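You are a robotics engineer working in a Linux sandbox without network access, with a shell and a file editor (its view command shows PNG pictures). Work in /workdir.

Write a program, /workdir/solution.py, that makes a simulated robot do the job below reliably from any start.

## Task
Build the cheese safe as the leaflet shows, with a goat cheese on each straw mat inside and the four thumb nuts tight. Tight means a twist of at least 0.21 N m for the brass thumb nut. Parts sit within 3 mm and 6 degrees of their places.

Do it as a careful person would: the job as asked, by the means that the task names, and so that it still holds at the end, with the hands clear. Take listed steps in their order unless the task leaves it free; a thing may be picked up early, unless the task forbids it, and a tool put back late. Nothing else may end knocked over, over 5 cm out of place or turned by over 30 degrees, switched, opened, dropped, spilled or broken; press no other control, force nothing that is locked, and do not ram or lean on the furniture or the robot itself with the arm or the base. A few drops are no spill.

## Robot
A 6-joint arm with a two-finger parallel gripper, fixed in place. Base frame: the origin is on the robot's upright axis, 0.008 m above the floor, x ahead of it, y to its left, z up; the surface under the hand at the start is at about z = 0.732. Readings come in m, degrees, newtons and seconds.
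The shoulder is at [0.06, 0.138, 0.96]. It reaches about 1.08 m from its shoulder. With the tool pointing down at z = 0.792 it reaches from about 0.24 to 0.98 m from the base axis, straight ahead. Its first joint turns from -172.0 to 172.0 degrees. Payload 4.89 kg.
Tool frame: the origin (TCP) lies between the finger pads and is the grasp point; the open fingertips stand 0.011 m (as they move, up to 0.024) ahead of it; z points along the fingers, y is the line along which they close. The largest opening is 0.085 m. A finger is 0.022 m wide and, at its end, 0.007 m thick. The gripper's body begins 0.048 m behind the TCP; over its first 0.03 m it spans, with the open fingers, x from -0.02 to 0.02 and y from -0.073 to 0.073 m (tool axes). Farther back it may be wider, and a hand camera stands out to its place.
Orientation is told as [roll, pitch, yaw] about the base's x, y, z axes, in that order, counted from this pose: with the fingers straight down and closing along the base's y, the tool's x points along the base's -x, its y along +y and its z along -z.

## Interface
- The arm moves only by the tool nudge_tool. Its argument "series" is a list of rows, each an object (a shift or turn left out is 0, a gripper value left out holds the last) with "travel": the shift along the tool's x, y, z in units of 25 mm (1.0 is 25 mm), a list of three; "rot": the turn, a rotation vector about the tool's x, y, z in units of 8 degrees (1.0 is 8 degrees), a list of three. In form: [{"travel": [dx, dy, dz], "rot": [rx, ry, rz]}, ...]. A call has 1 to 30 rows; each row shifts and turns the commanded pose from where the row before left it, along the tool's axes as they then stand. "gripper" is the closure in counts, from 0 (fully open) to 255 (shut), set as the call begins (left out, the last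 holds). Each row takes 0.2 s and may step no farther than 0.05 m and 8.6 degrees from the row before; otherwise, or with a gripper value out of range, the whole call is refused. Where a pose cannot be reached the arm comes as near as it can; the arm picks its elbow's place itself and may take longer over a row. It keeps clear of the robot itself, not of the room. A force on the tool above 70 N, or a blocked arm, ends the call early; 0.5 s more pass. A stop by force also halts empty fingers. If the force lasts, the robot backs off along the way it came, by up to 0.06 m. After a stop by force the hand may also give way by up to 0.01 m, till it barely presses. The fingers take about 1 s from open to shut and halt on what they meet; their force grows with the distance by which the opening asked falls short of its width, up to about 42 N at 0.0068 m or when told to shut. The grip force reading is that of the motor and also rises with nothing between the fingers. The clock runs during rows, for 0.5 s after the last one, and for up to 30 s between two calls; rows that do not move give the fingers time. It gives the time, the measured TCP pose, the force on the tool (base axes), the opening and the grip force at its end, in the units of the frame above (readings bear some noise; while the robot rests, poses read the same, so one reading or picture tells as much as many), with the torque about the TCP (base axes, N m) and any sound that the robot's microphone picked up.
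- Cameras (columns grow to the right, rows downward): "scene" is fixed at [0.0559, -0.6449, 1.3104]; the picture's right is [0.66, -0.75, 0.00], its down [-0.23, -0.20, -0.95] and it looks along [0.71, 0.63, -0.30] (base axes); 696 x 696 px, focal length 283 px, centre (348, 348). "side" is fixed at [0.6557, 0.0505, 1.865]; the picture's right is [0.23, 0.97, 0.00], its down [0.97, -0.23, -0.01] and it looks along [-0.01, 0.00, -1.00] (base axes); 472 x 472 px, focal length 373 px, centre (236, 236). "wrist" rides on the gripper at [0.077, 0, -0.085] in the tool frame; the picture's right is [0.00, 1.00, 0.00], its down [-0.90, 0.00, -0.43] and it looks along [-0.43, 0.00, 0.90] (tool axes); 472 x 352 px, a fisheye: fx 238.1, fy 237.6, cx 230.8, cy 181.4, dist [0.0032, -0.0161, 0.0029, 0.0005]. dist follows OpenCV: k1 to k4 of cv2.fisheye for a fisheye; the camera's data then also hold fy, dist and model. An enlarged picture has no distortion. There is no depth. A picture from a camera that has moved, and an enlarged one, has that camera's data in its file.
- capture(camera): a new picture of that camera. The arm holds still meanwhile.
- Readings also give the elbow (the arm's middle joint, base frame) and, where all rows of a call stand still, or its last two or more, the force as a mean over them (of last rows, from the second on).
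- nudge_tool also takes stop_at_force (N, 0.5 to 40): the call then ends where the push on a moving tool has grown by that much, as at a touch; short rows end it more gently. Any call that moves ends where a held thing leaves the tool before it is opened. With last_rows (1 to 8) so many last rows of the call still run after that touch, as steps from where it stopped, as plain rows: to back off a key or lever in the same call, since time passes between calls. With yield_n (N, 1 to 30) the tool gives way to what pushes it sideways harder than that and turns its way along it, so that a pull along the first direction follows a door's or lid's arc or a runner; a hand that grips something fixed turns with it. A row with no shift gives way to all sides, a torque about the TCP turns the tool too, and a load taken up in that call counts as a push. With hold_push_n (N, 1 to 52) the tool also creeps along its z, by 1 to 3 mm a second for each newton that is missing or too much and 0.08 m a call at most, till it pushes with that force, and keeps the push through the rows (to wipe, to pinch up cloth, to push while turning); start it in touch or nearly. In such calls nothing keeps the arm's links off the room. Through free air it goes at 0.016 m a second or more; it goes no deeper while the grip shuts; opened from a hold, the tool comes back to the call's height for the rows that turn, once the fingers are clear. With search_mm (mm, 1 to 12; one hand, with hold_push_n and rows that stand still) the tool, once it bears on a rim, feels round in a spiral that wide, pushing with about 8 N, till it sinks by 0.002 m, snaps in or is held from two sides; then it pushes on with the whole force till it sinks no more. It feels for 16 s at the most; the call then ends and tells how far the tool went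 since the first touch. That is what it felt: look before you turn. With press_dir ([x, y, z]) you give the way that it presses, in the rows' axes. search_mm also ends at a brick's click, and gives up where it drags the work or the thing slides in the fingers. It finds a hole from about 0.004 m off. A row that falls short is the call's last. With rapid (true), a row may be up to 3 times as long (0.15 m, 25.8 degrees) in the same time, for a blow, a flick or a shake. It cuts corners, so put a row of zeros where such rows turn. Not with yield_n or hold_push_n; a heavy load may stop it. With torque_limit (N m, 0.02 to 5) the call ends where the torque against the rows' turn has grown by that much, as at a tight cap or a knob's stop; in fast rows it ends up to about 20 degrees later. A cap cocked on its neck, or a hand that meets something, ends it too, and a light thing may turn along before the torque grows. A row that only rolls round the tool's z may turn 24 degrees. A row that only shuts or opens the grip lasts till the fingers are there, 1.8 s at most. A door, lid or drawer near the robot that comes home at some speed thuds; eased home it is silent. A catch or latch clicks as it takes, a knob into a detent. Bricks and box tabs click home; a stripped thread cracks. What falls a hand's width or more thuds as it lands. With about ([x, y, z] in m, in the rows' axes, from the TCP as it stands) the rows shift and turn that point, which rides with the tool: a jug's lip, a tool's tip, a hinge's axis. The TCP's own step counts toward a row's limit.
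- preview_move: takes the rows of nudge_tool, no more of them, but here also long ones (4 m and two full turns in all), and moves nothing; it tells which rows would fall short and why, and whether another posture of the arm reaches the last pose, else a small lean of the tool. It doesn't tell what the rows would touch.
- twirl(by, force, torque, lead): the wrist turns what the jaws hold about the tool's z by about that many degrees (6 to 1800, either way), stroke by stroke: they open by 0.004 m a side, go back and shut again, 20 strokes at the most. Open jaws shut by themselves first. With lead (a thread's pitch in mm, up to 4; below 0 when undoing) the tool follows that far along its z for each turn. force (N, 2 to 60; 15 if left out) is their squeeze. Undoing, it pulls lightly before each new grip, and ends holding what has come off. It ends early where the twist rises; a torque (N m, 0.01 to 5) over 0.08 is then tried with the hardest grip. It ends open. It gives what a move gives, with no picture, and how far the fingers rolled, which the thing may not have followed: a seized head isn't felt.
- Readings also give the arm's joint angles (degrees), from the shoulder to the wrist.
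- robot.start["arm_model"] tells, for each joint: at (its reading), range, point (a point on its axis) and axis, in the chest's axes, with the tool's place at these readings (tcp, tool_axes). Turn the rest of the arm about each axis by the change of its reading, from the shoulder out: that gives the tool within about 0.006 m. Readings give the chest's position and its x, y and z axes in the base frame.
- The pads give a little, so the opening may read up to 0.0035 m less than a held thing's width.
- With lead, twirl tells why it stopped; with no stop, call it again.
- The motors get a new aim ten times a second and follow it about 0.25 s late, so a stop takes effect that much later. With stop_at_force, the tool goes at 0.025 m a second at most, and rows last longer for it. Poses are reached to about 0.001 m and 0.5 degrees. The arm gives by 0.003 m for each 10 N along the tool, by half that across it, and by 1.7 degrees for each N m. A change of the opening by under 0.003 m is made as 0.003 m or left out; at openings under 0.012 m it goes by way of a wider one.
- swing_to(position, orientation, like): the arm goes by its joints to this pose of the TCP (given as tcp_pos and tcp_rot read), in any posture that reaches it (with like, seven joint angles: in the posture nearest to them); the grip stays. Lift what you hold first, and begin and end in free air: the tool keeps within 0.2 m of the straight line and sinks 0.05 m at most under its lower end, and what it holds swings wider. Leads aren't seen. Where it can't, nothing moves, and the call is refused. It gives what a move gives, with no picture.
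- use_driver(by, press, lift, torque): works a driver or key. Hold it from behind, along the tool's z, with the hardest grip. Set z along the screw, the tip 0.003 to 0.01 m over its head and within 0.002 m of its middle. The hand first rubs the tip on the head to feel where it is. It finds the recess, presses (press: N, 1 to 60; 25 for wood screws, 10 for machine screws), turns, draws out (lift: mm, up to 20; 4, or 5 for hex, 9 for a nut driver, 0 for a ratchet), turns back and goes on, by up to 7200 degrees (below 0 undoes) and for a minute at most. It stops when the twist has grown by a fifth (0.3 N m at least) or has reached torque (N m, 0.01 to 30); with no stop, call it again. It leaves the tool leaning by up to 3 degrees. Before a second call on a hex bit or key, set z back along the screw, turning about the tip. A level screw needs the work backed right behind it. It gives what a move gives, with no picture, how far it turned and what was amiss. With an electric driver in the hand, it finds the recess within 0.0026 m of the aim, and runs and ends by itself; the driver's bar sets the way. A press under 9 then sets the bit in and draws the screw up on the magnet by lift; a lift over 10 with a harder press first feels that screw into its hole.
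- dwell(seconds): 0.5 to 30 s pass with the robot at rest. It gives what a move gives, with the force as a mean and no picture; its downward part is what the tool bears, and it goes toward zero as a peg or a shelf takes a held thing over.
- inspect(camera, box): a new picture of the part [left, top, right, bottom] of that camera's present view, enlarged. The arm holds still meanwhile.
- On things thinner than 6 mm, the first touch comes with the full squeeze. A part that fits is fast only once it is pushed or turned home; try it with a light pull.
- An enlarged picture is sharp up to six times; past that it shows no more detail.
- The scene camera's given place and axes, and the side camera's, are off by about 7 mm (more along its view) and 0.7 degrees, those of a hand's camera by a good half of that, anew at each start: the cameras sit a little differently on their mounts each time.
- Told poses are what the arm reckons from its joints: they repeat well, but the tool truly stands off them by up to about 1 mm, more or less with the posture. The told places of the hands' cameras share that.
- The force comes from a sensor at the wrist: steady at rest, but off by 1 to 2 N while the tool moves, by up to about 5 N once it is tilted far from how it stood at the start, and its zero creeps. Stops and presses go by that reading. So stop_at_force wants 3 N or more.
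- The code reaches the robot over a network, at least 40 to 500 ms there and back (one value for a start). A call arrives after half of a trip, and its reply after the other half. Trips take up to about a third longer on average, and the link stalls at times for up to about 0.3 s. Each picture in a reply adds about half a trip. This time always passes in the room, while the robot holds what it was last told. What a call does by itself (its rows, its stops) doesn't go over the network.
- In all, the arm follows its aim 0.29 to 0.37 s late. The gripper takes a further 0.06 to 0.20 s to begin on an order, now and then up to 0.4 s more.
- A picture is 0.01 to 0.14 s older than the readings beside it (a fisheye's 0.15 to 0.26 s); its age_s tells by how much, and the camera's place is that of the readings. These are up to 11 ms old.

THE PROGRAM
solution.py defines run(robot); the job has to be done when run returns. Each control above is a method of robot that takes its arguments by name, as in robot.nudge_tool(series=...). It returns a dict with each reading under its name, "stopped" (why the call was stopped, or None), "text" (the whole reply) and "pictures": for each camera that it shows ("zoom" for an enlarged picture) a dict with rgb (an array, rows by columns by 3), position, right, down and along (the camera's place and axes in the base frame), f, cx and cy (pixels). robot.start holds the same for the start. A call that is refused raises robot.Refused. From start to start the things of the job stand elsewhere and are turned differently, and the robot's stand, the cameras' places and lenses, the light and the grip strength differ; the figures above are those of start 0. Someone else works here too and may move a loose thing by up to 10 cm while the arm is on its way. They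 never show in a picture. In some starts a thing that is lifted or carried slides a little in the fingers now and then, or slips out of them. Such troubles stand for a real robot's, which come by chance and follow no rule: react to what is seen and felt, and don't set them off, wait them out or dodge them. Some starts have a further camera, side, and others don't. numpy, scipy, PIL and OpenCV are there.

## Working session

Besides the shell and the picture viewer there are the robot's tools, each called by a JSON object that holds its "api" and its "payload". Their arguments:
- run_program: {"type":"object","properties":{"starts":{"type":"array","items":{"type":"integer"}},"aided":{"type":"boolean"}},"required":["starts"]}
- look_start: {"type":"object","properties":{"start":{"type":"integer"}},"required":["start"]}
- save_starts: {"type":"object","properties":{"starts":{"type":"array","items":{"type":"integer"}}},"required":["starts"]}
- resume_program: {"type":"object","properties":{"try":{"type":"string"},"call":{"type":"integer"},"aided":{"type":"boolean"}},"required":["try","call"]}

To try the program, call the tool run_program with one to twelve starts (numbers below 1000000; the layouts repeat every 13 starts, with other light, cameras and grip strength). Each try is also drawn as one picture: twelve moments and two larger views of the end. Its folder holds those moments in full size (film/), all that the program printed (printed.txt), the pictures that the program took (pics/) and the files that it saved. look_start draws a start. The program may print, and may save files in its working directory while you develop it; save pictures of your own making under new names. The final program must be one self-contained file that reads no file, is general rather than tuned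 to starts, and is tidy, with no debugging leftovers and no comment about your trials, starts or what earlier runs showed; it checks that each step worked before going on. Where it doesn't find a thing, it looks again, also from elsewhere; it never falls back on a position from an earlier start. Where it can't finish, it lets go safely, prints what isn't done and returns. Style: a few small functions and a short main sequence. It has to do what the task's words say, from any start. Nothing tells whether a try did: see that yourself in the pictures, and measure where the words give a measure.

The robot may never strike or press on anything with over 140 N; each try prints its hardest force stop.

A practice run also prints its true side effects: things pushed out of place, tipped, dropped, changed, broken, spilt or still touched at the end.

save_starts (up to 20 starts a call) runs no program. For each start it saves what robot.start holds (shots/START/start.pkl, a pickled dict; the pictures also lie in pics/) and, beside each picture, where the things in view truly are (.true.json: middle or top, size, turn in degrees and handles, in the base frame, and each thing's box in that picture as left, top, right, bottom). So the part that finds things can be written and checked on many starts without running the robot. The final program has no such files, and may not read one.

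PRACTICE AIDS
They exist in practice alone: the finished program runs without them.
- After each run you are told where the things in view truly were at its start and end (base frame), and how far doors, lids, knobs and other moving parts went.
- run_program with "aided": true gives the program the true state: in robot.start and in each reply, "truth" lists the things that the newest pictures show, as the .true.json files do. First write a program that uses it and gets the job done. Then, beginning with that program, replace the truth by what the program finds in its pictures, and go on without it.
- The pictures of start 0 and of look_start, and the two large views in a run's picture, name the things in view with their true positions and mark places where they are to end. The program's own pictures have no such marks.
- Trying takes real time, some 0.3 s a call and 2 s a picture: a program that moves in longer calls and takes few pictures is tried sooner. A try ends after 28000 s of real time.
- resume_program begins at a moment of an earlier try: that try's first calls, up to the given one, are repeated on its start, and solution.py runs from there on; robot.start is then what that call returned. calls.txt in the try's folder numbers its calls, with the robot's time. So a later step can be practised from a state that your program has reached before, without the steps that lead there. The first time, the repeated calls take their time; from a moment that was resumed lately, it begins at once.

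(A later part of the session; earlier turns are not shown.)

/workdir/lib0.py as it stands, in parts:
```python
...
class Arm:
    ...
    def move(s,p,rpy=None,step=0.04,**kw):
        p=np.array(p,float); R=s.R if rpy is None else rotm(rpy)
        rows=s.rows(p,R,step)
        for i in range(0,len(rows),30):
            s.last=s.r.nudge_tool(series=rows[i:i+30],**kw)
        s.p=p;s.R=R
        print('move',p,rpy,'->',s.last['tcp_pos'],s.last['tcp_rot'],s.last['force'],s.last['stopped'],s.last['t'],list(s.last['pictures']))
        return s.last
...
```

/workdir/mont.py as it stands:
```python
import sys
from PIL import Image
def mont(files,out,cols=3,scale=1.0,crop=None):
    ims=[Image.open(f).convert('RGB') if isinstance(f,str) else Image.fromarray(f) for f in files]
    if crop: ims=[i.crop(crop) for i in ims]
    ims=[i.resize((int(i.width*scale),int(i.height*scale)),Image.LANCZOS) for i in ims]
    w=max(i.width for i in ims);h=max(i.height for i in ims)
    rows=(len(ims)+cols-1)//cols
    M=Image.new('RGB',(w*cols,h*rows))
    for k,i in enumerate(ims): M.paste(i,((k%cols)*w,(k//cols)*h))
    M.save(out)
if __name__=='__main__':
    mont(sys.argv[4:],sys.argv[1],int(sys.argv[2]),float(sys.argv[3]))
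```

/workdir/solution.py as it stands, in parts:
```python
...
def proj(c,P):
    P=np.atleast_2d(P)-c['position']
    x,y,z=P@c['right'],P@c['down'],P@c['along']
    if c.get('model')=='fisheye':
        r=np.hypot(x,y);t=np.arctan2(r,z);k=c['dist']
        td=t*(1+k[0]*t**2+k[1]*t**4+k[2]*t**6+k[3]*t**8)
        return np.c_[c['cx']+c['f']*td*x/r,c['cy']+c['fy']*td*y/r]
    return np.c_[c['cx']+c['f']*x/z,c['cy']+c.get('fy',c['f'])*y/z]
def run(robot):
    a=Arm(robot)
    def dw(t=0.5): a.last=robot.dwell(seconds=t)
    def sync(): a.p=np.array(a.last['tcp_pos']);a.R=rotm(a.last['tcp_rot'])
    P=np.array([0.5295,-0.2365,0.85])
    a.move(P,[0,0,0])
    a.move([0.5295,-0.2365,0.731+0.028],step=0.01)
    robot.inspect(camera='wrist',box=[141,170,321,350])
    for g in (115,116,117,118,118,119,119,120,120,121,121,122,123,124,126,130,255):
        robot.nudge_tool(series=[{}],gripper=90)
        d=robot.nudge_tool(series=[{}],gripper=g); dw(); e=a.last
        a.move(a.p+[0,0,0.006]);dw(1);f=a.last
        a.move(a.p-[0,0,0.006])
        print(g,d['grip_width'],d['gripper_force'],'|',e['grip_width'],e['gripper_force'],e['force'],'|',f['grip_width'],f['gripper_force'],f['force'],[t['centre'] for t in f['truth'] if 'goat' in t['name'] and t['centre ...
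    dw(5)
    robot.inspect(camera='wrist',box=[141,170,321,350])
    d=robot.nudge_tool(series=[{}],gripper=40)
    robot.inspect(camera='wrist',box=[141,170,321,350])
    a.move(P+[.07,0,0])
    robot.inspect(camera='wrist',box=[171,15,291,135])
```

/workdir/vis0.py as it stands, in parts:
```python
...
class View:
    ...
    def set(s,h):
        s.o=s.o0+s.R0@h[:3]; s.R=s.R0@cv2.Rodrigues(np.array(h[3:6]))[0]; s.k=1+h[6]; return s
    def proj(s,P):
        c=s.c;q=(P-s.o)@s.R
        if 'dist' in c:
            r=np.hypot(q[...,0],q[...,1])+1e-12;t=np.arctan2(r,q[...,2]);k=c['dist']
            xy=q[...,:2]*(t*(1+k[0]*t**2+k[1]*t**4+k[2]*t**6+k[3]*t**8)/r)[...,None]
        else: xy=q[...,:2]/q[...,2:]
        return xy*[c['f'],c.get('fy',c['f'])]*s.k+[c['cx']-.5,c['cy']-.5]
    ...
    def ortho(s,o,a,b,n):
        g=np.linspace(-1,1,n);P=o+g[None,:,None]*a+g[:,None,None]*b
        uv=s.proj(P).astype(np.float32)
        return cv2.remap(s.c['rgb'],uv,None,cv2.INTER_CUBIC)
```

View /workdir/pics/a.png

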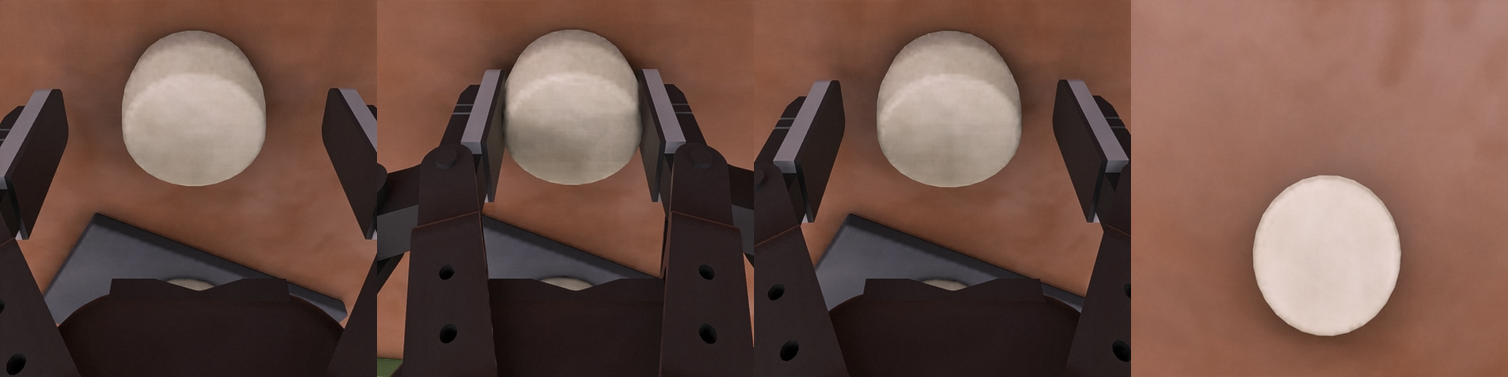

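```bash
cd /workdir; cat >> vis0.py <<'E'
def unit(v): return v/np.linalg.norm(v,axis=-1,keepdims=True)
def circle(c,r,n=40):
    a=np.linspace(0,2*np.pi,n,endpoint=False);d=np.c_[np.cos(a),np.sin(a),0*a]
    return np.c_[c+r*d,-d[:,1],d[:,0],0*a]
def line(a,b,n=10,m=0.1):
    a=np.array(a,float);b=np.array(b,float);t=np.linspace(m,1-m,n)[:,None]
    return np.c_[a+t*(b-a),np.tile(unit(b-a),(n,1))]
def poly(pts,n=6,m=.15): return np.vstack([line(pts[i-1],pts[i],n,m) for i in range(len(pts))])
def rounded(E,r,eye):
    n=unit(np.cross(E[:,3:],eye-E[:,:3])); E=E.copy();E[:,:3]+=r*n;return E
def search(v,E,reach,w=None):
    uv=v.proj(E[:,:3]);t=unit(v.proj(E[:,:3]+1e-4*E[:,3:])-uv);n=np.c_[-t[:,1],t[:,0]]
    s=np.arange(-reach-1,reach+1.01,.5)
    pr=0
    for o in(-1.5,0,1.5):
        q=(uv[:,None]+n[:,None]*s[None,:,None]+o*t[:,None]).astype(np.float32)
        pr=pr+cv2.remap(v.img,q,None,cv2.INTER_LINEAR,borderMode=cv2.BORDER_REPLICATE)/3
    g=ndi.gaussian_filter1d(pr,1.6,axis=1,order=1,mode='nearest')*2
    g=np.linalg.norm(g,axis=2)
    pk=(g[:,1:-1]>=g[:,:-2])&(g[:,1:-1]>g[:,2:])
    k=np.argmax(pk*g[:,1:-1]*np.exp(-.5*(s[1:-1]/reach)**2),1)+1;i=np.arange(len(k))
    a,b,c=g[i,k-1],g[i,k],g[i,k+1]
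    off=s[k]+.25*(a-c)/np.minimum(a-2*b+c,-1e-6)
    ok=pk[i,k-1]&(b>4)&(uv>3).all(1)&(uv<468).all(1)
    return uv+n*np.clip(off,-reach-1,reach+1)[:,None],n,ok*np.minimum(b/20,1)
def fit(build,x0,sig,reaches=(8,4,2,2)):
    x0=np.array(x0,float);sig=np.array(sig,float);y=np.zeros(len(x0))
    for r in reaches:
        obs=[search(v,E,r) for v,E in build(x0+y*sig)]
        def res(y): return np.r_[np.concatenate([((v.proj(E[:,:3])-e)*n).sum(1)*w for (v,E),(e,n,w) in zip(build(x0+y*sig),obs)]),y*.3]
        R=least_squares(res,y,loss='cauchy',f_scale=r/4,diff_step=None,max_nfev=20);y=R.x
    f=R.fun[R.fun!=0]
    return x0+y*sig,round(np.median(abs(f))*1.48,3)
def draw(v,E,k=2):
    im=cv2.resize(v.c['rgb'],None,fx=k,fy=k,interpolation=cv2.INTER_CUBIC)
    for u in (v.proj(E[:,:3])+.5)*k-.5: cv2.circle(im,tuple(np.round(u*8).astype(int).tolist()),8,(0,0,255),-1,cv2.LINE_AA,3)
    return im
def place(E,x,y,z,a):
    R=Rot.from_euler('z',a,degrees=True).as_matrix();return np.c_[E[:,:3]@R.T/1e3+[x,y,z],E[:,3:]@R.T]
def local(o,x,y,z,a): return (o-[x,y,z])@Rot.from_euler('z',a,degrees=True).as_matrix()*1e3
E
cat > meas.py <<'E'
from vis0 import *
from mont import mont
log=pickle.load(open('runs/006_start9/log.pkl','rb'))
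V={}
for l in log: V.setdefault(l[0],[]).append(View(l[-1]))
def base(g,eye):
    ms,mr,L,W,br,rx,ry,rr,h,tr=g
    E=[circle([ms,0,0],mr),circle([-ms,0,0],mr)]
    c=np.array([[1,1],[-1,1],[-1,-1],[1,-1]])
    S=rounded(poly(np.c_[c*[L-br,W-br],[-br]*4],20,.05),br,eye)
    out=np.cross(S[:,3:],[0,0,1]); S[((eye-S[:,:3])*out).sum(1)>-5,:3]*=100
    E.append(S)
    for q in c*[rx,ry]:
        E+=[rounded(line([*q,10],[*q,h-14]),rr,eye),rounded(line([*q,h-14],[*q,10]),rr,eye),circle([*q,h],tr,12)]
    return np.vstack(E)
vs=V['cal']+V['corner']+V['rodside']
def build(x): return [(v.set(x[:7]),place(base(x[11:],local(v.o0,*x0[7:11])),*x[7:11])) for v in vs]
for fs in (.01,1e-9):
    x0=np.r_[-.0016,-.0003,-.005,0,.007,.002,0,.6129,.2535,.7563,-90.38,37.2,29.9,107,87,1.5,84,64.3,3,129,2]
    x,r=fit(build,x0,np.r_[[.003]*3,[.005]*3,fs,[.005]*3,2,[2]*10]);print(r,x[:3]*1e3,np.degrees(x[3:6]),x[6],x[7:10]*1e3,x[10],x[11:])
B=build(x);mont([draw(*B[i]) for i in (0,12,13,14)],'pics/a.png',2,.8)
pickle.dump(x,open('x9.pkl','wb'))
E
time python3 meas.py
```

```text
0.353 [-1.218  0.499 -7.221] [-0.065  0.29   0.231] -0.004559362929138057 [612.941 253.551 756.467] -90.4828600987042 [ 37.625  30.524 106.772  86.971   1.724  84.264  64.045   2.769 129.52    0.588]
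0.305 [-1.032  0.815 -8.498] [-0.018  0.266  0.216] -5.482921233593818e-28 [612.961 253.59  756.529] -90.47895248892867 [ 37.617  30.521 106.812  87.036   1.906  84.176  64.263   2.814 127.866   1.93 ]
real	0m28.480s
user	0m38.441s
sys	0m0.189s
```

View /workdir/pics/a.png

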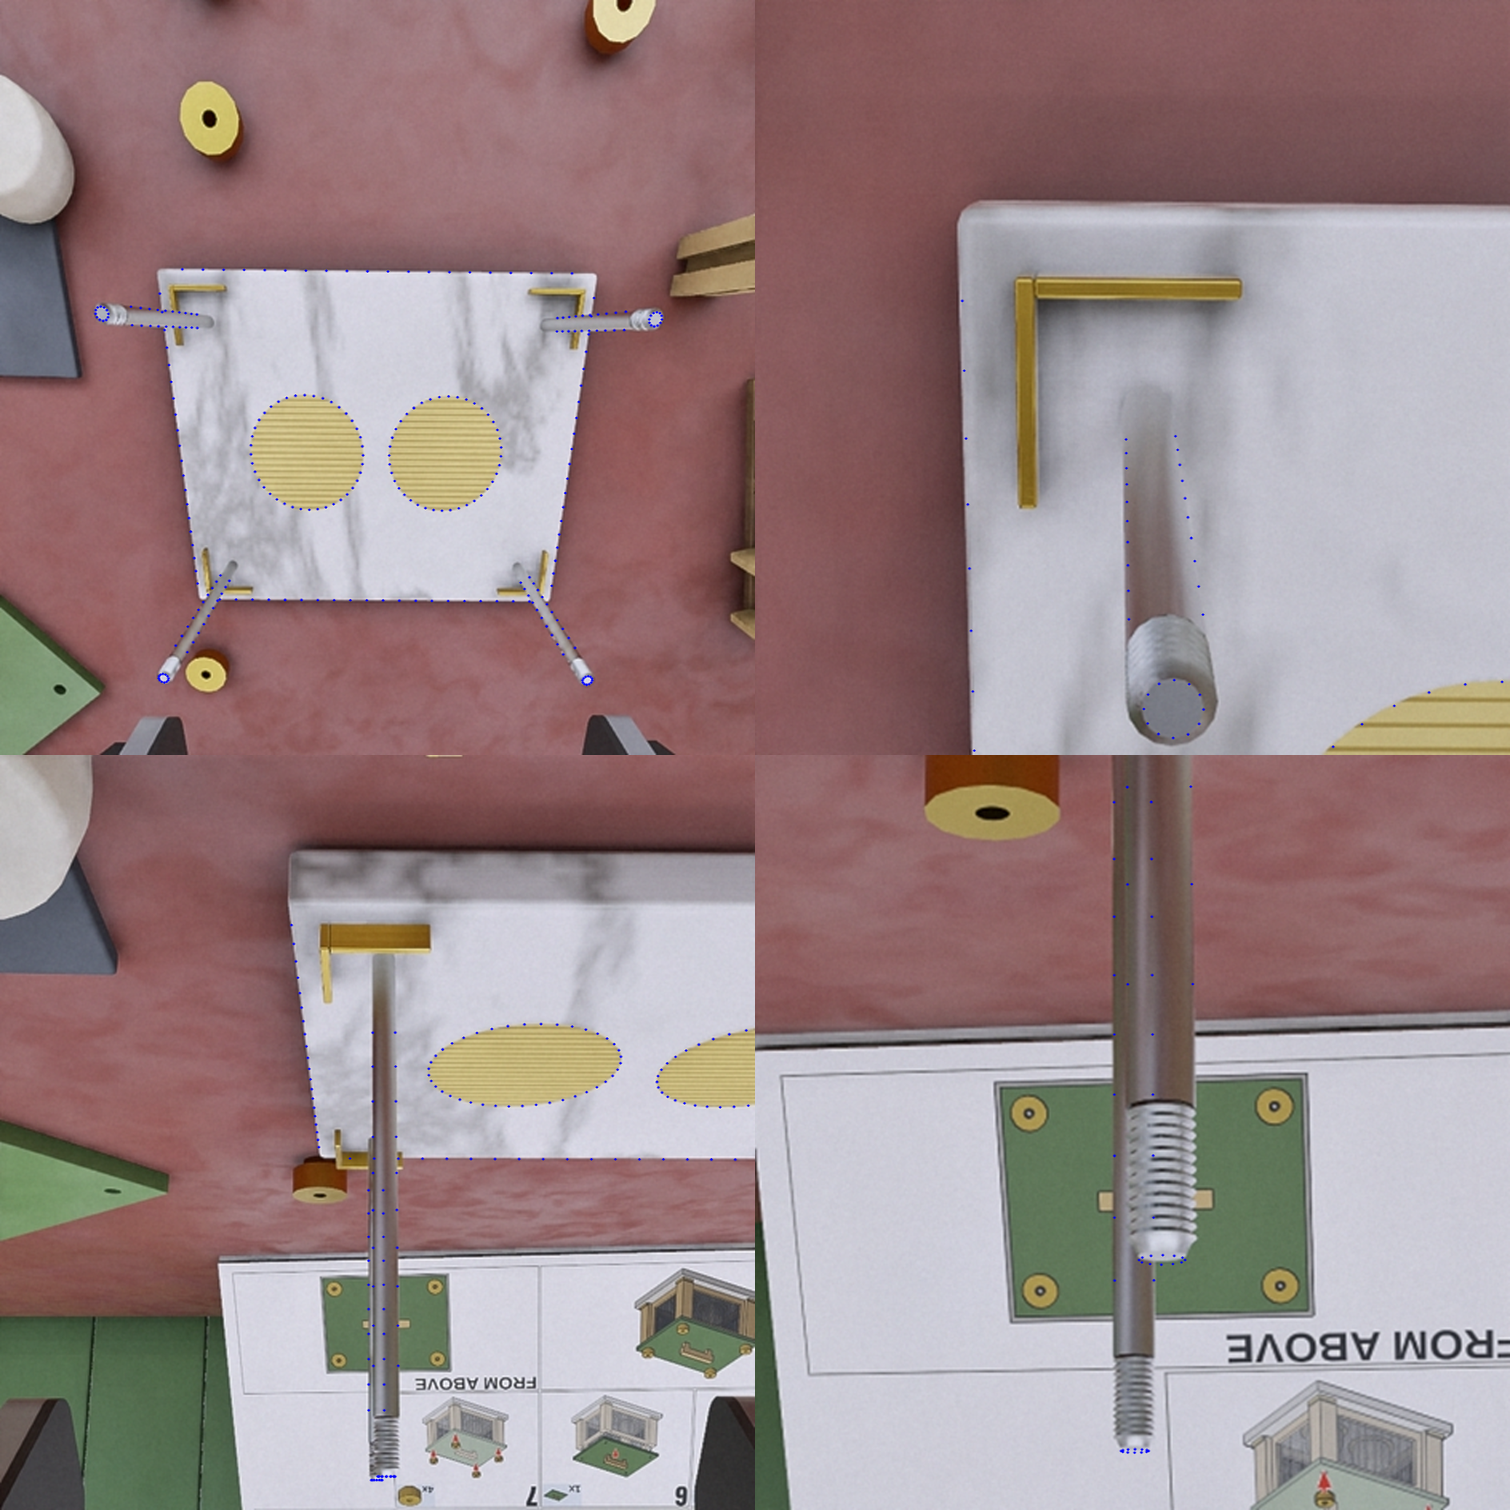

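```bash
cd /workdir; cat > meas2.py <<'E'
import os; os.environ['OMP_NUM_THREADS']='1'
from vis0 import *
from mont import mont
log=pickle.load(open('runs/006_start9/log.pkl','rb'));X=pickle.load(open('x9.pkl','rb'))
V={}
for l in log: V.setdefault(l[0],[]).append(View(l[-1]).set(X[:7]))
s=.9895;ims=[]
C=np.array([[1,1],[-1,1],[-1,-1],[1,-1]])
def go(name,vs,model,p0,g0,sg=1,reaches=(16,8,4,2,2),ps=[.003]*3+[2]):
    def build(x): return [(v,place(model(x[4:],local(v.o,*p0)/s)*[s,s,s,1,1,1],*x[:4])) for v in vs]
    x,r=fit(build,np.r_[p0,g0],np.r_[ps,np.ones(len(g0))*sg],reaches);print(name,r,x[:3]*1e3,x[3],x[4:])
    ims.extend(draw(*b,1) for b in build(x))
def post(g,eye):
    w,r,gw,gd=g
    pts=np.array([[w,-w],[w,-gw],[gd,-gw],[gd,gw],[w,gw],[w,w],[gw,w],[gw,gd],[-gw,gd],[-gw,w],[-w,w],[-w,-w]])
    return np.vstack([poly(np.c_[pts,[0]*12]),circle([0,0,0],r)])
go('post',V['post'],post,[.416,.4455,.8475,-16],[13,3.5,3.5,7])
def panel(g,eye):
    l1,l2,t,sp=g
    return np.vstack([poly(np.c_[C*[l,t]+[0,sp*(k-1.5)],[0]*4]) for k,l in enumerate((l1,l1,l2,l2))])
go('panel',V['panel'],panel,[.636,.5375,.8545,-76],[57.5,77.5,3,42],reaches=(4,4,2,2))
def nut(g,eye):
    R,r,h,rb,H=g
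    E=[circle([0,0,0],R),circle([0,0,0],r)]
    if np.hypot(*eye[:2])>50:
        for c in circle([0,0,-h],R),circle([0,0,-H],rb): E.append(c[unit(c[:,:2])@unit(eye[:2])>.5])
    return np.vstack(E)
go('nut',V['nut'],nut,[.429,.3565,.7555,0],[13,3.2,12,8,17])
def roof(g,eye):
    L,W,hx,hy,r,hl,hw,hz,th=g
    E=[poly(np.c_[C*[L,W],[0]*4],15)]+[circle([*q,0],r,16) for q in C*[hx,hy]]+[rounded(poly(np.c_[C*[hl-1.5,hw-1.5],[hz-1.5]*4]),1.5,eye)]
    B=poly(np.c_[C*[L,W],[-th]*4],15);out=np.cross(B[:,3:],[0,0,1])
    E.append(B[((eye-np.sign(B[:,:3])*[104,84,0])*out).sum(1)>30])
    return np.vstack(E)
go('roof',V['roof'],roof,[.74,-.0595,.7465,38],[104,84,85,65,3.7,36,6,32,8],reaches=(8,4,2,2))
def br(g,eye):
    i,o,e,h=g
    return np.vstack([poly(np.c_[(np.array([[i,-e],[o,-e],[o,o],[-e,o],[-e,i],[i,i]])+[85,65])*q,[h]*6],5) for q in C])
go('bracket',V['corner']+V['rodside'][2:],br,X[7:11],[14,16,13,7],ps=[.0002]*3+[.01])
v=V['cheese'][0];ims.append(v.ortho(np.array([.386,.0425,.7545]),np.array([.04,0,0]),np.array([0,.04,0]),401))
v=V['panel'][1];R=Rot.from_euler('z',-76,degrees=True).as_matrix();ims.append(v.ortho(np.array([.636,.5375,.765]),R[:,0]*.1,R[:,1]*.1,401))
v=V['panel'][2];ims.append(v.ortho(np.array([.636,.5375,.7885])-R[:,0]*.06,R[:,1]*.1,-R[:,2]*.1,401))
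mont(ims,'pics/a.png',6,.7)
E
time python3 meas2.py
```

```text
post 0.463 [415.844 445.312 847.026] -16.253636819146326 [12.987  3.609  3.643  7.017]
panel 0.302 [636.24  537.538 854.106] -75.63450519167483 [57.249 77.244  2.905 42.096]
nut 0.544 [429.205 356.345 755.295] 0.00032494852648937004 [12.83   3.29  12.07  -1.484 19.99 ]
roof 0.198 [740.873 -59.629 748.256] 37.99039536808126 [103.98   83.917  85.156  65.091   3.905  39.703   6.757  29.685   9.806]
bracket 0.247 [613.097 253.293 756.505] -90.47747338681232 [15.451 15.451 11.065  6.308]
real	0m2.872s
user	0m2.734s
sys	0m0.140s
```

View /workdir/pics/a.png

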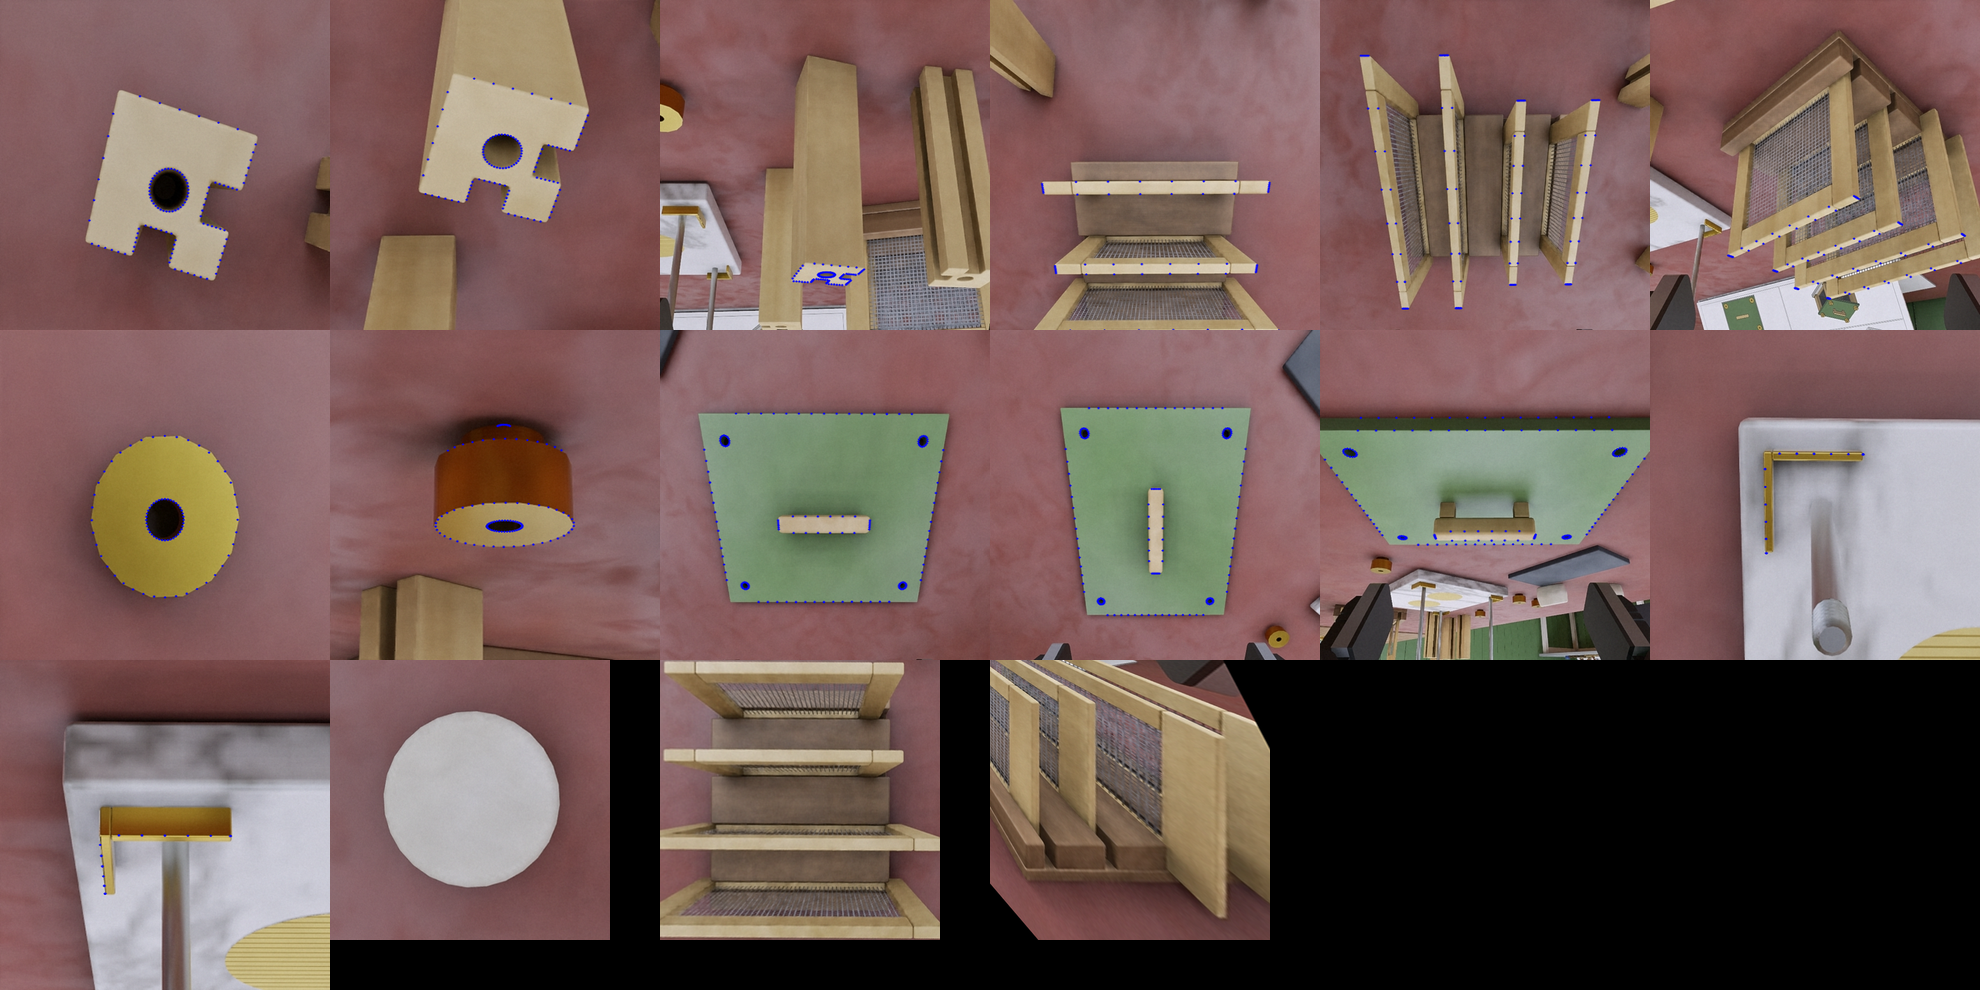

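```bash
cd /workdir; df -h . | tail -1; mkdir -p src; cat > src/a_core.py <<'E'
"""Builds the cheese safe: cheeses, posts, short panels, long panels, roof, thumb nuts.

Everything is measured in enlarged pictures of the wrist camera, by fitting the parts' outlines
to their edges. Poses are 4 x 4 frames in metres. A part's frame lies in the middle of its top
face. Shapes are given in kit millimetres, whose true length is measured on the base.
"""
from dataclasses import dataclass
from itertools import combinations, product

import cv2
import numpy as np
from scipy import ndimage
from scipy.spatial.transform import Rotation


class Trouble(Exception):
    """A step did not work."""


# ---------------------------------------------------------------- frames

UP = np.array([0.0, 0.0, 1.0])
FINGERS_DOWN = np.diag([-1.0, 1.0, -1.0, 1.0])
norm, inv = np.linalg.norm, np.linalg.inv


def frame(x=0.0, y=0.0, z=0.0, roll=0.0, pitch=0.0, yaw=0.0):
    pose = np.eye(4)
    pose[:3, :3] = Rotation.from_euler("xyz", [roll, pitch, yaw], degrees=True).as_matrix()
    pose[:3, 3] = x, y, z
    return pose


def twist(shift, rotvec):
    pose = np.eye(4)
    pose[:3, :3] = cv2.Rodrigues(np.array(rotvec, float))[0]
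    pose[:3, 3] = shift
    return pose


def apply(pose, points):
    return np.asarray(points) @ pose[:3, :3].T + pose[:3, 3]


def unit(v):
    return v / (norm(v, axis=-1, keepdims=True) + 1e-12)


def raised(pose, height):
    return frame(z=height) @ pose


def yaw_of(pose):
    return np.degrees(np.arctan2(pose[1, 0], pose[0, 0]))


def turn_between(a, b):
    """The rotation vector from pose a to pose b, in a's axes and in degrees."""
    return Rotation.from_matrix(a[:3, :3].T @ b[:3, :3]).as_rotvec(degrees=True)


def gap(a, b):
    return norm(a[:3, 3] - b[:3, 3])


# ---------------------------------------------------------------- the arm

SHOULDER = np.array([0.06, 0.0, 0.96])
HAND_LENGTH, WRIST_LINK, WRIST_SIDE = 0.2423, 0.1, 0.1327
MAX_STRETCH, MAX_ROLL = 0.808, 165.0
MAX_OPENING = 0.085


def wrist_axes(position, axis):
    """The tool's axes with the last joint at zero, and how far the elbow has to stretch."""
    wrist = position - HAND_LENGTH * axis - SHOULDER
    pan = np.arctan2(wrist[1], wrist[0]) - np.arcsin(min(1.0, WRIST_SIDE / norm(wrist[:2])))
    side = np.array([-np.sin(pan), np.cos(pan), 0.0])
    link = unit(np.cross(axis, side))
    stretch = norm(wrist - WRIST_SIDE * side - WRIST_LINK * link)
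    return np.c_[-link, np.cross(link, axis), axis], stretch


def posture(pose):
    """The arm's stretch (m) and the angle of its last joint (degrees) at a tool pose."""
    axes, stretch = wrist_axes(pose[:3, 3], pose[:3, 2])
    x, y, _ = pose[:3, 0] @ axes
    return stretch, np.degrees(np.arctan2(y, x))


def tool_pose(position, axis=-UP, roll=0.0):
    pose = frame(*position)
    pose[:3, :3] = wrist_axes(pose[:3, 3], axis)[0]
    return pose @ frame(yaw=roll)


def reachable(pose):
    stretch, roll = posture(pose)
    return 0.16 < stretch <= MAX_STRETCH and abs(roll) <= MAX_ROLL


def within_reach(pose, pivot=None):
    """The pose, leant about a pivot as far as the arm needs in order to reach it."""
    pivot = pose[:3, 3] if pivot is None else pivot
    lean = twist(pivot, 0.01 * unit(np.cross(pivot - SHOULDER, UP))) @ frame(*-pivot)
    for _ in range(90):
        if posture(pose)[0] <= MAX_STRETCH + 0.003:
            break
        pose = lean @ pose
    return pose


def rows_between(a, b, step):
    """Rows for a straight move in which the last joint turns evenly, clear of its ends."""
    roll_a, roll_b = posture(a)[1], posture(b)[1]
    count = int(max(gap(a, b) / step, abs(roll_b - roll_a) / 12)) + 1
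    while True:
        way = [within_reach(tool_pose(mix[:3, 3], unit(mix[:3, 2]), roll)) for mix, roll in
               zip(np.linspace(a, b, count + 1), np.linspace(roll_a, roll_b, count + 1))]
        way = [a] + way[1:-1] + [b]
        rows = [{"travel": ((inv(p) @ q)[:3, 3] / 0.025).tolist(),
                 "rot": (turn_between(p, q) / 8).tolist()} for p, q in zip(way, way[1:])]
        if max(norm(row["rot"]) for row in rows) <= 1.05 or count > 200:
            return rows
        count += 1 + count // 8


class Arm:
    """Moves the tool and keeps the newest readings."""

    def __init__(self, robot):
        self.robot = robot
        self.note(robot.start)

    def note(self, reply):
        self.pose = frame(*reply["tcp_pos"], *reply["tcp_rot"]) @ FINGERS_DOWN
        self.force, self.moment = np.array(reply["force"]), np.array(reply["moment"])
        self.opening, self.squeeze = reply["grip_width"], reply["gripper_force"]
        return reply

    def move(self, *poses, step=0.04, **options):
        """Goes through the poses and comes to rest. Tells whether nothing stopped it."""
        way = (self.pose,) + poses
        rows = [row for a, b in zip(way, way[1:]) for row in rows_between(a, b, step) + [{}]]
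        rows.append({})
        for first in range(0, len(rows), 30):
            reply = self.note(self.robot.nudge_tool(series=rows[first:first + 30], **options))
            if reply["stopped"]:
                return False
        return True

    def travel(self, goal, height):
        """Goes to a pose by way of the free air above a height."""
        ends = [within_reach(raised(p, max(0.0, height - p[2, 3]))) for p in (self.pose, goal)]
        if not self.move(*ends, goal):
            raise Trouble("the arm was stopped on its way")

    def jaws(self, opening):
        counts = int(np.clip(round(255 * (1 - opening / MAX_OPENING)), 0, 255))
        self.note(self.robot.nudge_tool(series=[{}], gripper=counts))


# ---------------------------------------------------------------- the parts' shapes
# An outline is an array of edge points with their tangents, as seen from a point `eye`.

CORNERS = np.array([[1, 1], [-1, 1], [-1, -1], [1, -1]])
RODS = CORNERS * [85.0, 65.0]
SLAB, ROD_TOP, MAT_X, MAT_RADIUS = 18.0, 129.5, 38.0, 30.9
POST_HEIGHT, PANEL_HEIGHT, RACK_FLOOR = 110.0, 109.0, 8.0


def circle(centre, radius, count=32):
    angle = np.linspace(0, 2 * np.pi, count, endpoint=False)
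    out = np.c_[np.cos(angle), np.sin(angle), np.zeros(count)]
    return np.c_[centre + radius * out, np.cross(UP, out)]


def line(a, b, count=8):
    a, b = np.array(a, float), np.array(b, float)
    return np.c_[np.linspace(a, b, count + 2)[1:-1], np.tile(unit(b - a), (count, 1))]


def polygon(corners, z, count=8):
    return np.vstack([line([*a, z], [*b, z], count)
                      for a, b in zip(corners, np.roll(corners, -1, axis=0))])


def rounded(edges, radius, eye):
    """The silhouette of round bars that run along the edges."""
    out = unit(np.cross(edges[:, 3:], eye - edges[:, :3]))
    return np.c_[edges[:, :3] + radius * out, edges[:, 3:]]


def facing(edges, eye):
    """How squarely the wall under each level edge faces the eye, from -1 to 1."""
    return (unit(eye - edges[:, :3]) * np.cross(edges[:, 3:], UP)).sum(1)


def slab_outline(eye):
    rim = rounded(polygon(CORNERS * [106.0, 86.0], -2.0, 24), 2.0, eye)
    return rim[facing(rim, eye) < -0.01]


def base_outline(eye):
    mats = [circle([x, 0, 0], MAT_RADIUS, 48) for x in (-MAT_X, MAT_X)]
    rods = [rounded(line([*rod, a], [*rod, b]), 2.85, eye)
            for rod in RODS for a, b in ((20, 120), (120, 20))]
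    return np.vstack([slab_outline(eye)] + mats + rods)


# ---------------------------------------------------------------- the camera

class View:
    """One enlarged picture, with the hand as it stood."""

    def __init__(self, picture, mount, tool, opening):
        self.rgb = picture["rgb"].astype(np.float32)
        self.focal = picture["f"]
        self.centre = np.array([picture["cx"], picture["cy"]]) - 0.5
        self.told = camera_frame(picture)
        self.pose = self.told @ mount
        self.tool, self.opening = tool, opening

    def project(self, points):
        local = (points - self.pose[:3, 3]) @ self.pose[:3, :3]
        return self.focal * local[..., :2] / np.maximum(local[..., 2:], 1e-3) + self.centre

    def shows(self, points):
        """Which points lie in the picture and not behind the hand."""
        pixels = self.project(points)
        seen = (pixels > 3).all(-1) & (pixels < len(self.rgb) - 4).all(-1)
        eye, local = apply(inv(self.tool), self.pose[:3, 3]), apply(inv(self.tool), points)
        tip, pad = fingertip(self.opening) + 0.001, self.opening / 2 + 0.001
        for x, inner, outer, end in ((0.011, pad, pad + 0.012, tip), (0.0, pad, pad + 0.012, tip),
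                                     (-0.011, pad - 0.002, pad + 0.012, tip),
                                     (0.018, pad, 0.075, tip - 0.036), (0.03, 0.0, 0.075, -0.046)):
            share = (eye[0] - x) / np.maximum(eye[0] - local[..., 0], 1e-6)
            _, y, z = np.moveaxis(eye + share[..., None] * (local - eye), -1, 0)
            seen &= ~((share < 1) & (abs(y) >= inner) & (abs(y) < outer) & (z < end))
        return seen

    def sample(self, pixels):
        return cv2.remap(self.rgb, pixels.astype(np.float32), None, cv2.INTER_LINEAR,
                         borderMode=cv2.BORDER_REPLICATE)

    def edges_near(self, points, tangents, reach):
        """Seeks an edge across each tangent: gives its pixel, its normal and its strength."""
        pixels = self.project(points)
        along = unit(self.project(points + 1e-4 * tangents) - pixels)
        normal = np.c_[-along[:, 1], along[:, 0]]
        steps = np.arange(-reach - 1, reach + 1.01, 0.5)
        lanes = pixels[:, None] + steps[:, None] * normal[:, None]
        profile = np.mean([self.sample(lanes + k * along[:, None]) for k in (-1.5, 0, 1.5)], 0)
        slope = 2 * norm(ndimage.gaussian_filter1d(profile, 1.6, 1, 1, mode="nearest"), axis=2)
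        before, at, after = slope[:, :-2], slope[:, 1:-1], slope[:, 2:]
        peaks = at * ((at >= before) & (at > after))
        best = np.argmax(np.sqrt(peaks) * np.exp(-0.5 * (steps[1:-1] / reach) ** 2), axis=1)
        pick = np.arange(len(best)), best
        fine = 0.25 * (before - after)[pick] / np.minimum((before - 2 * at + after)[pick], -1e-6)
        offset = steps[best + 1] + np.clip(fine, -0.25, 0.25)
        return pixels + offset[:, None] * normal, normal, peaks[pick]


def fingertip(opening):
    """How far the fingertips stand ahead of the TCP."""
    return np.sqrt(0.0572 ** 2 - (opening / 2 - 0.006) ** 2) - 0.033


def camera_frame(picture):
    pose = frame(*picture["position"])
    axes = np.c_[picture["right"], picture["down"], picture["along"]]
    pose[:3, :3] = Rotation.from_matrix(axes).as_matrix()
    return pose


class Camera:
    """The wrist camera, with the error of its mount and the length of a kit millimetre."""

    def __init__(self, arm):
        self.arm = arm
        self.lens = arm.robot.start["pictures"]["wrist"]
        self.on_tool = inv(arm.pose) @ camera_frame(self.lens)
        self.mount = np.eye(4)
        self.mm = 0.001

    def snap(self, point, radius):
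        """An enlarged picture of a ball of space."""
        x, y, z = apply(inv(self.arm.pose @ self.on_tool @ self.mount), point)
        lens = self.lens
        middle = lens["f"] * np.arctan2(np.hypot(x, y), z) * unit(np.array([x, y]))
        size = np.array(lens["rgb"].shape[1::-1])
        middle = np.clip(middle + [lens["cx"], lens["cy"]], 0, size)
        half = max(35.0, lens["f"] * np.arctan(radius / norm([x, y, z])))
        box = np.clip([middle - half, middle + half], 0, size).astype(int).ravel().tolist()
        picture = self.arm.robot.inspect(camera="wrist", box=box)["pictures"]["zoom"]
        return View(picture, self.mount, self.arm.pose, self.arm.opening)

    def stance(self, point, distance, roll=0.0, ahead=5.0, aside=0.0, axis=-UP):
        """A tool pose that shows a point so many degrees ahead of and beside the tool's axis."""
        ray = unit(np.array([-np.tan(np.radians(ahead)), np.tan(np.radians(aside)), 1.0]))
        back = self.on_tool[:3, 3] + distance * ray
        return within_reach(tool_pose(point, axis, roll) @ frame(*-back), np.asarray(point))

    def fit(self, views, outline, pose, spread, reach=4.0):
        """Fits an outline to the views. Gives its pose and the share of it that lies on edges.

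        spread tells how far off the pose may be along (mm) and about (degrees) its own axes.
        Seven more values free the kit's size (percent) and the camera's mount, which are kept.
        reach (mm) is how far from the outline edges are sought at first.
        """
        units = np.r_[[1e-3] * 3, [np.pi / 180] * 3, 0.01, [1e-3] * 3, [np.pi / 180] * 3]
        scale = np.diag(units)[:, :len(spread)] * spread
        values = np.zeros(len(spread))

        def state(v):
            x = scale @ v
            return (pose @ twist(x[:3], x[3:6]), self.mm * (1 + x[6]),
                    self.mount @ twist(x[7:10], x[10:]))

        for share in (1.0, 0.7, 0.5, 0.3, 0.15, 0.0, 0.0):
            states = [state(values + d) for d in np.r_[1e-3 * np.eye(len(values)), [0 * values]]]
            found = [edge_errors(view, outline, states, share * reach / 1000) for view in views]
            errors, slopes, strength, widths = (np.concatenate(part) for part in zip(*found))
            change = np.zeros(len(values))
            for _ in range(6):
                left = errors + slopes @ change
                weight = np.clip(strength / 12 - 0.2, 0, 1) / (widths ** 2 / 9 + left ** 2)
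                weighted = slopes.T * weight
                change = -np.linalg.solve(weighted @ slopes + np.eye(len(values)),
                                          weighted @ errors + values)
            values += change
        pose, self.mm, self.mount = state(values)
        on_edge = (abs(left) < 0.6 * widths) & (strength > 3.5)
        return pose, on_edge.sum() / max(len(on_edge), 20)


def edge_errors(view, outline, states, reach):
    """How many pixels the outline is off the edges in the last state, and how that changes
    toward each other state; also the edges' strengths and the width that was searched."""
    pose, mm, mount = states[-1]
    view.pose = view.told @ mount
    edges = outline(apply(inv(pose), view.pose[:3, 3]) / mm)
    points = apply(pose, edges[:, :3] * mm)
    width = max(2.0, max(reach, 0.0005) * view.focal / gap(view.pose, pose))
    found, normal, strength = view.edges_near(points, edges[:, 3:] @ pose[:3, :3].T, width)
    errors = []
    for pose, mm, mount in states:
        view.pose = view.told @ mount
        errors.append(((view.project(apply(pose, edges[:, :3] * mm)) - found) * normal).sum(1))
    seen = view.shows(points)
    errors = np.array(errors)[:, seen]
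    return errors[-1], (errors[:-1] - errors[-1]).T * 1e3, strength[seen], np.full(seen.sum(), width)


# ---------------------------------------------------------------- finding things in a picture

class Plan:
    """A view redrawn from straight above on a level plane, one pixel to the kit millimetre."""

    def __init__(self, view, centre, radius, mm):
        steps = np.arange(-radius, radius, mm)
        self.corner, self.mm = centre + [-radius, -radius, 0.0], mm
        points = centre + np.dstack(np.meshgrid(steps, steps, [0.0]))
        self.rgb = view.sample(view.project(points))
        self.seen = view.shows(points)
        red, green, blue = np.moveaxis(cv2.GaussianBlur(self.rgb, (0, 0), 0.8) + 5, -1, 0)
        self.light = green
        self.redness, self.yellowness = np.log(red / green), np.log(green / blue)

    def pose(self, column, row, yaw=0.0):
        return frame(*(self.corner + [column * self.mm, row * self.mm, 0.0]), yaw=yaw)

    def blobs(self, mask, thinnest):
        """The patches of a mask, each as pose, length, width and filled share of that box."""
        disc = cv2.getStructuringElement(cv2.MORPH_ELLIPSE, (thinnest, thinnest))
        mask = cv2.morphologyEx((mask & self.seen).astype(np.uint8), cv2.MORPH_OPEN, disc)
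        for contour in cv2.findContours(mask, cv2.RETR_EXTERNAL, cv2.CHAIN_APPROX_NONE)[0]:
            middle, (length, width), yaw = cv2.minAreaRect(contour)
            if length < width:
                length, width, yaw = width, length, yaw + 90
            yield self.pose(*middle, yaw), length, width, cv2.contourArea(contour) / (length * width + 1)


def spot_base(plan):
    """The base, as told by its two round mats."""
    mats = [pose[:3, 3] for pose, length, width, filled in
            plan.blobs((plan.yellowness > 0.2) & (plan.redness < 0.25), 15)
            if 48 < width and length < 76 and 0.65 < filled < 0.88]
    for a, b in combinations(mats, 2):
        if abs(norm(b - a) / plan.mm - 2 * MAT_X) < 13:
            return frame(*(a + b) / 2, yaw=np.degrees(np.arctan2(*(b - a)[1::-1])))
    return None
E
cat > src/dev_head.py <<'E'


import pickle as _pk, time as _time
class _Rec:
    def __init__(s,robot):
        s._r=robot;s.start=robot.start;s.Refused=robot.Refused;s.log=[('start',{},s.strip(robot.start))];s.n=0;s.npic=0;s.truth=robot.start.get('truth');s.t=0
    def strip(s,r):
        r=dict(r);r['pictures']={k:{a:b for a,b in v.items() if a!='rgb'} for k,v in r.get('pictures',{}).items()};return r
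    def __getattr__(s,name):
        def call(**kw):
            r=getattr(s._r,name)(**kw);s.n+=1
            s.log.append((name,kw,s.strip(r)));s.truth=r.get('truth');s.t=r.get('t',s.t)
            if name=='inspect': s.npic+=1
            extra=[l for l in r['text'].split('\n') if l.split(':')[0] not in('t','tcp_pos','tcp_rot','force','moment','grip_width','gripper_force','joint angles','elbow','chest position','chest axes',"joints allow a turn about the tool's z") and 'of its own' not in l and 'mean' not in l[:30]]
            if extra or r['stopped']: print(f'  [call {s.n} {name} t={s.t}]',r['stopped'],extra)
            return r
        return call
    def save(s): _pk.dump(s.log,open('log.pkl','wb'))
def _f(p):
    e=Rotation.from_matrix(p[:3,:3]).as_euler('xyz',degrees=True)
    return '(%.1f %.1f %.1f | %.1f %.1f %.1f)'%(*(p[:3,3]*1e3),*e)
E
cat > src/x_survey.py <<'E'
def run(robot):
    robot=_Rec(robot)
    try: _run(robot)
    finally: robot.save()
def _run(robot):
    arm=Arm(robot);cam=Camera(arm)
    P=np.array([0.65,0.15,0.755])
    arm.travel(cam.stance(P,0.5,ahead=12),1.0)
    v=cam.snap(P,0.4);base=spot_base(Plan(v,P,0.45,0.001));print(_f(base))
    views=[]
    out=unit((base[:3,3]-SHOULDER)*[1,1,0]);left=np.cross(UP,out)
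    for roll,aside,lo,ll,d in [(0,0,0,0,.28),(90,18,0,0,.3),(90,-18,0,0,.3),(0,0,0.2,.5,.33),(0,0,0.65,0,.33),(0,0,0.2,-.5,.33),(-90,-18,0,0,.3),(-90,18,0,0,.3)]:
        arm.travel(cam.stance(base[:3,3],d,roll,8,aside,unit(lo*out+ll*left-UP)),0.95)
        views.append(cam.snap(base[:3,3]+[0,0,.03],0.14))
    base,q=cam.fit(views,base_outline,base,[8,8,15,.1,.1,3,5,4,4,4,.5,.5,.5],16)
    base,q=cam.fit(views,base_outline,base,[8,8,15,.1,.1,3,5,4,4,4,.5,.5,.5],4)
    print(_f(base),q,cam.mm,_f(cam.mount))
    _pk.dump((base,cam.mm,cam.mount),open('cal.pkl','wb'))
    for dx,dy in [(.1,-.3),(-.15,-.3),(-.15,0),(.1,0),(.1,.3),(-.15,.3)]:
        P=base[:3,3]+[dx,dy,0]
        arm.travel(cam.stance(P,0.42,ahead=10),1.0)
        cam.snap(P,0.22)
    print(robot.t)
E
cat src/a_core.py src/dev_head.py src/x_survey.py > solution.py
```

```text
/dev/vda        252G  1.6G   80G   2% /
```

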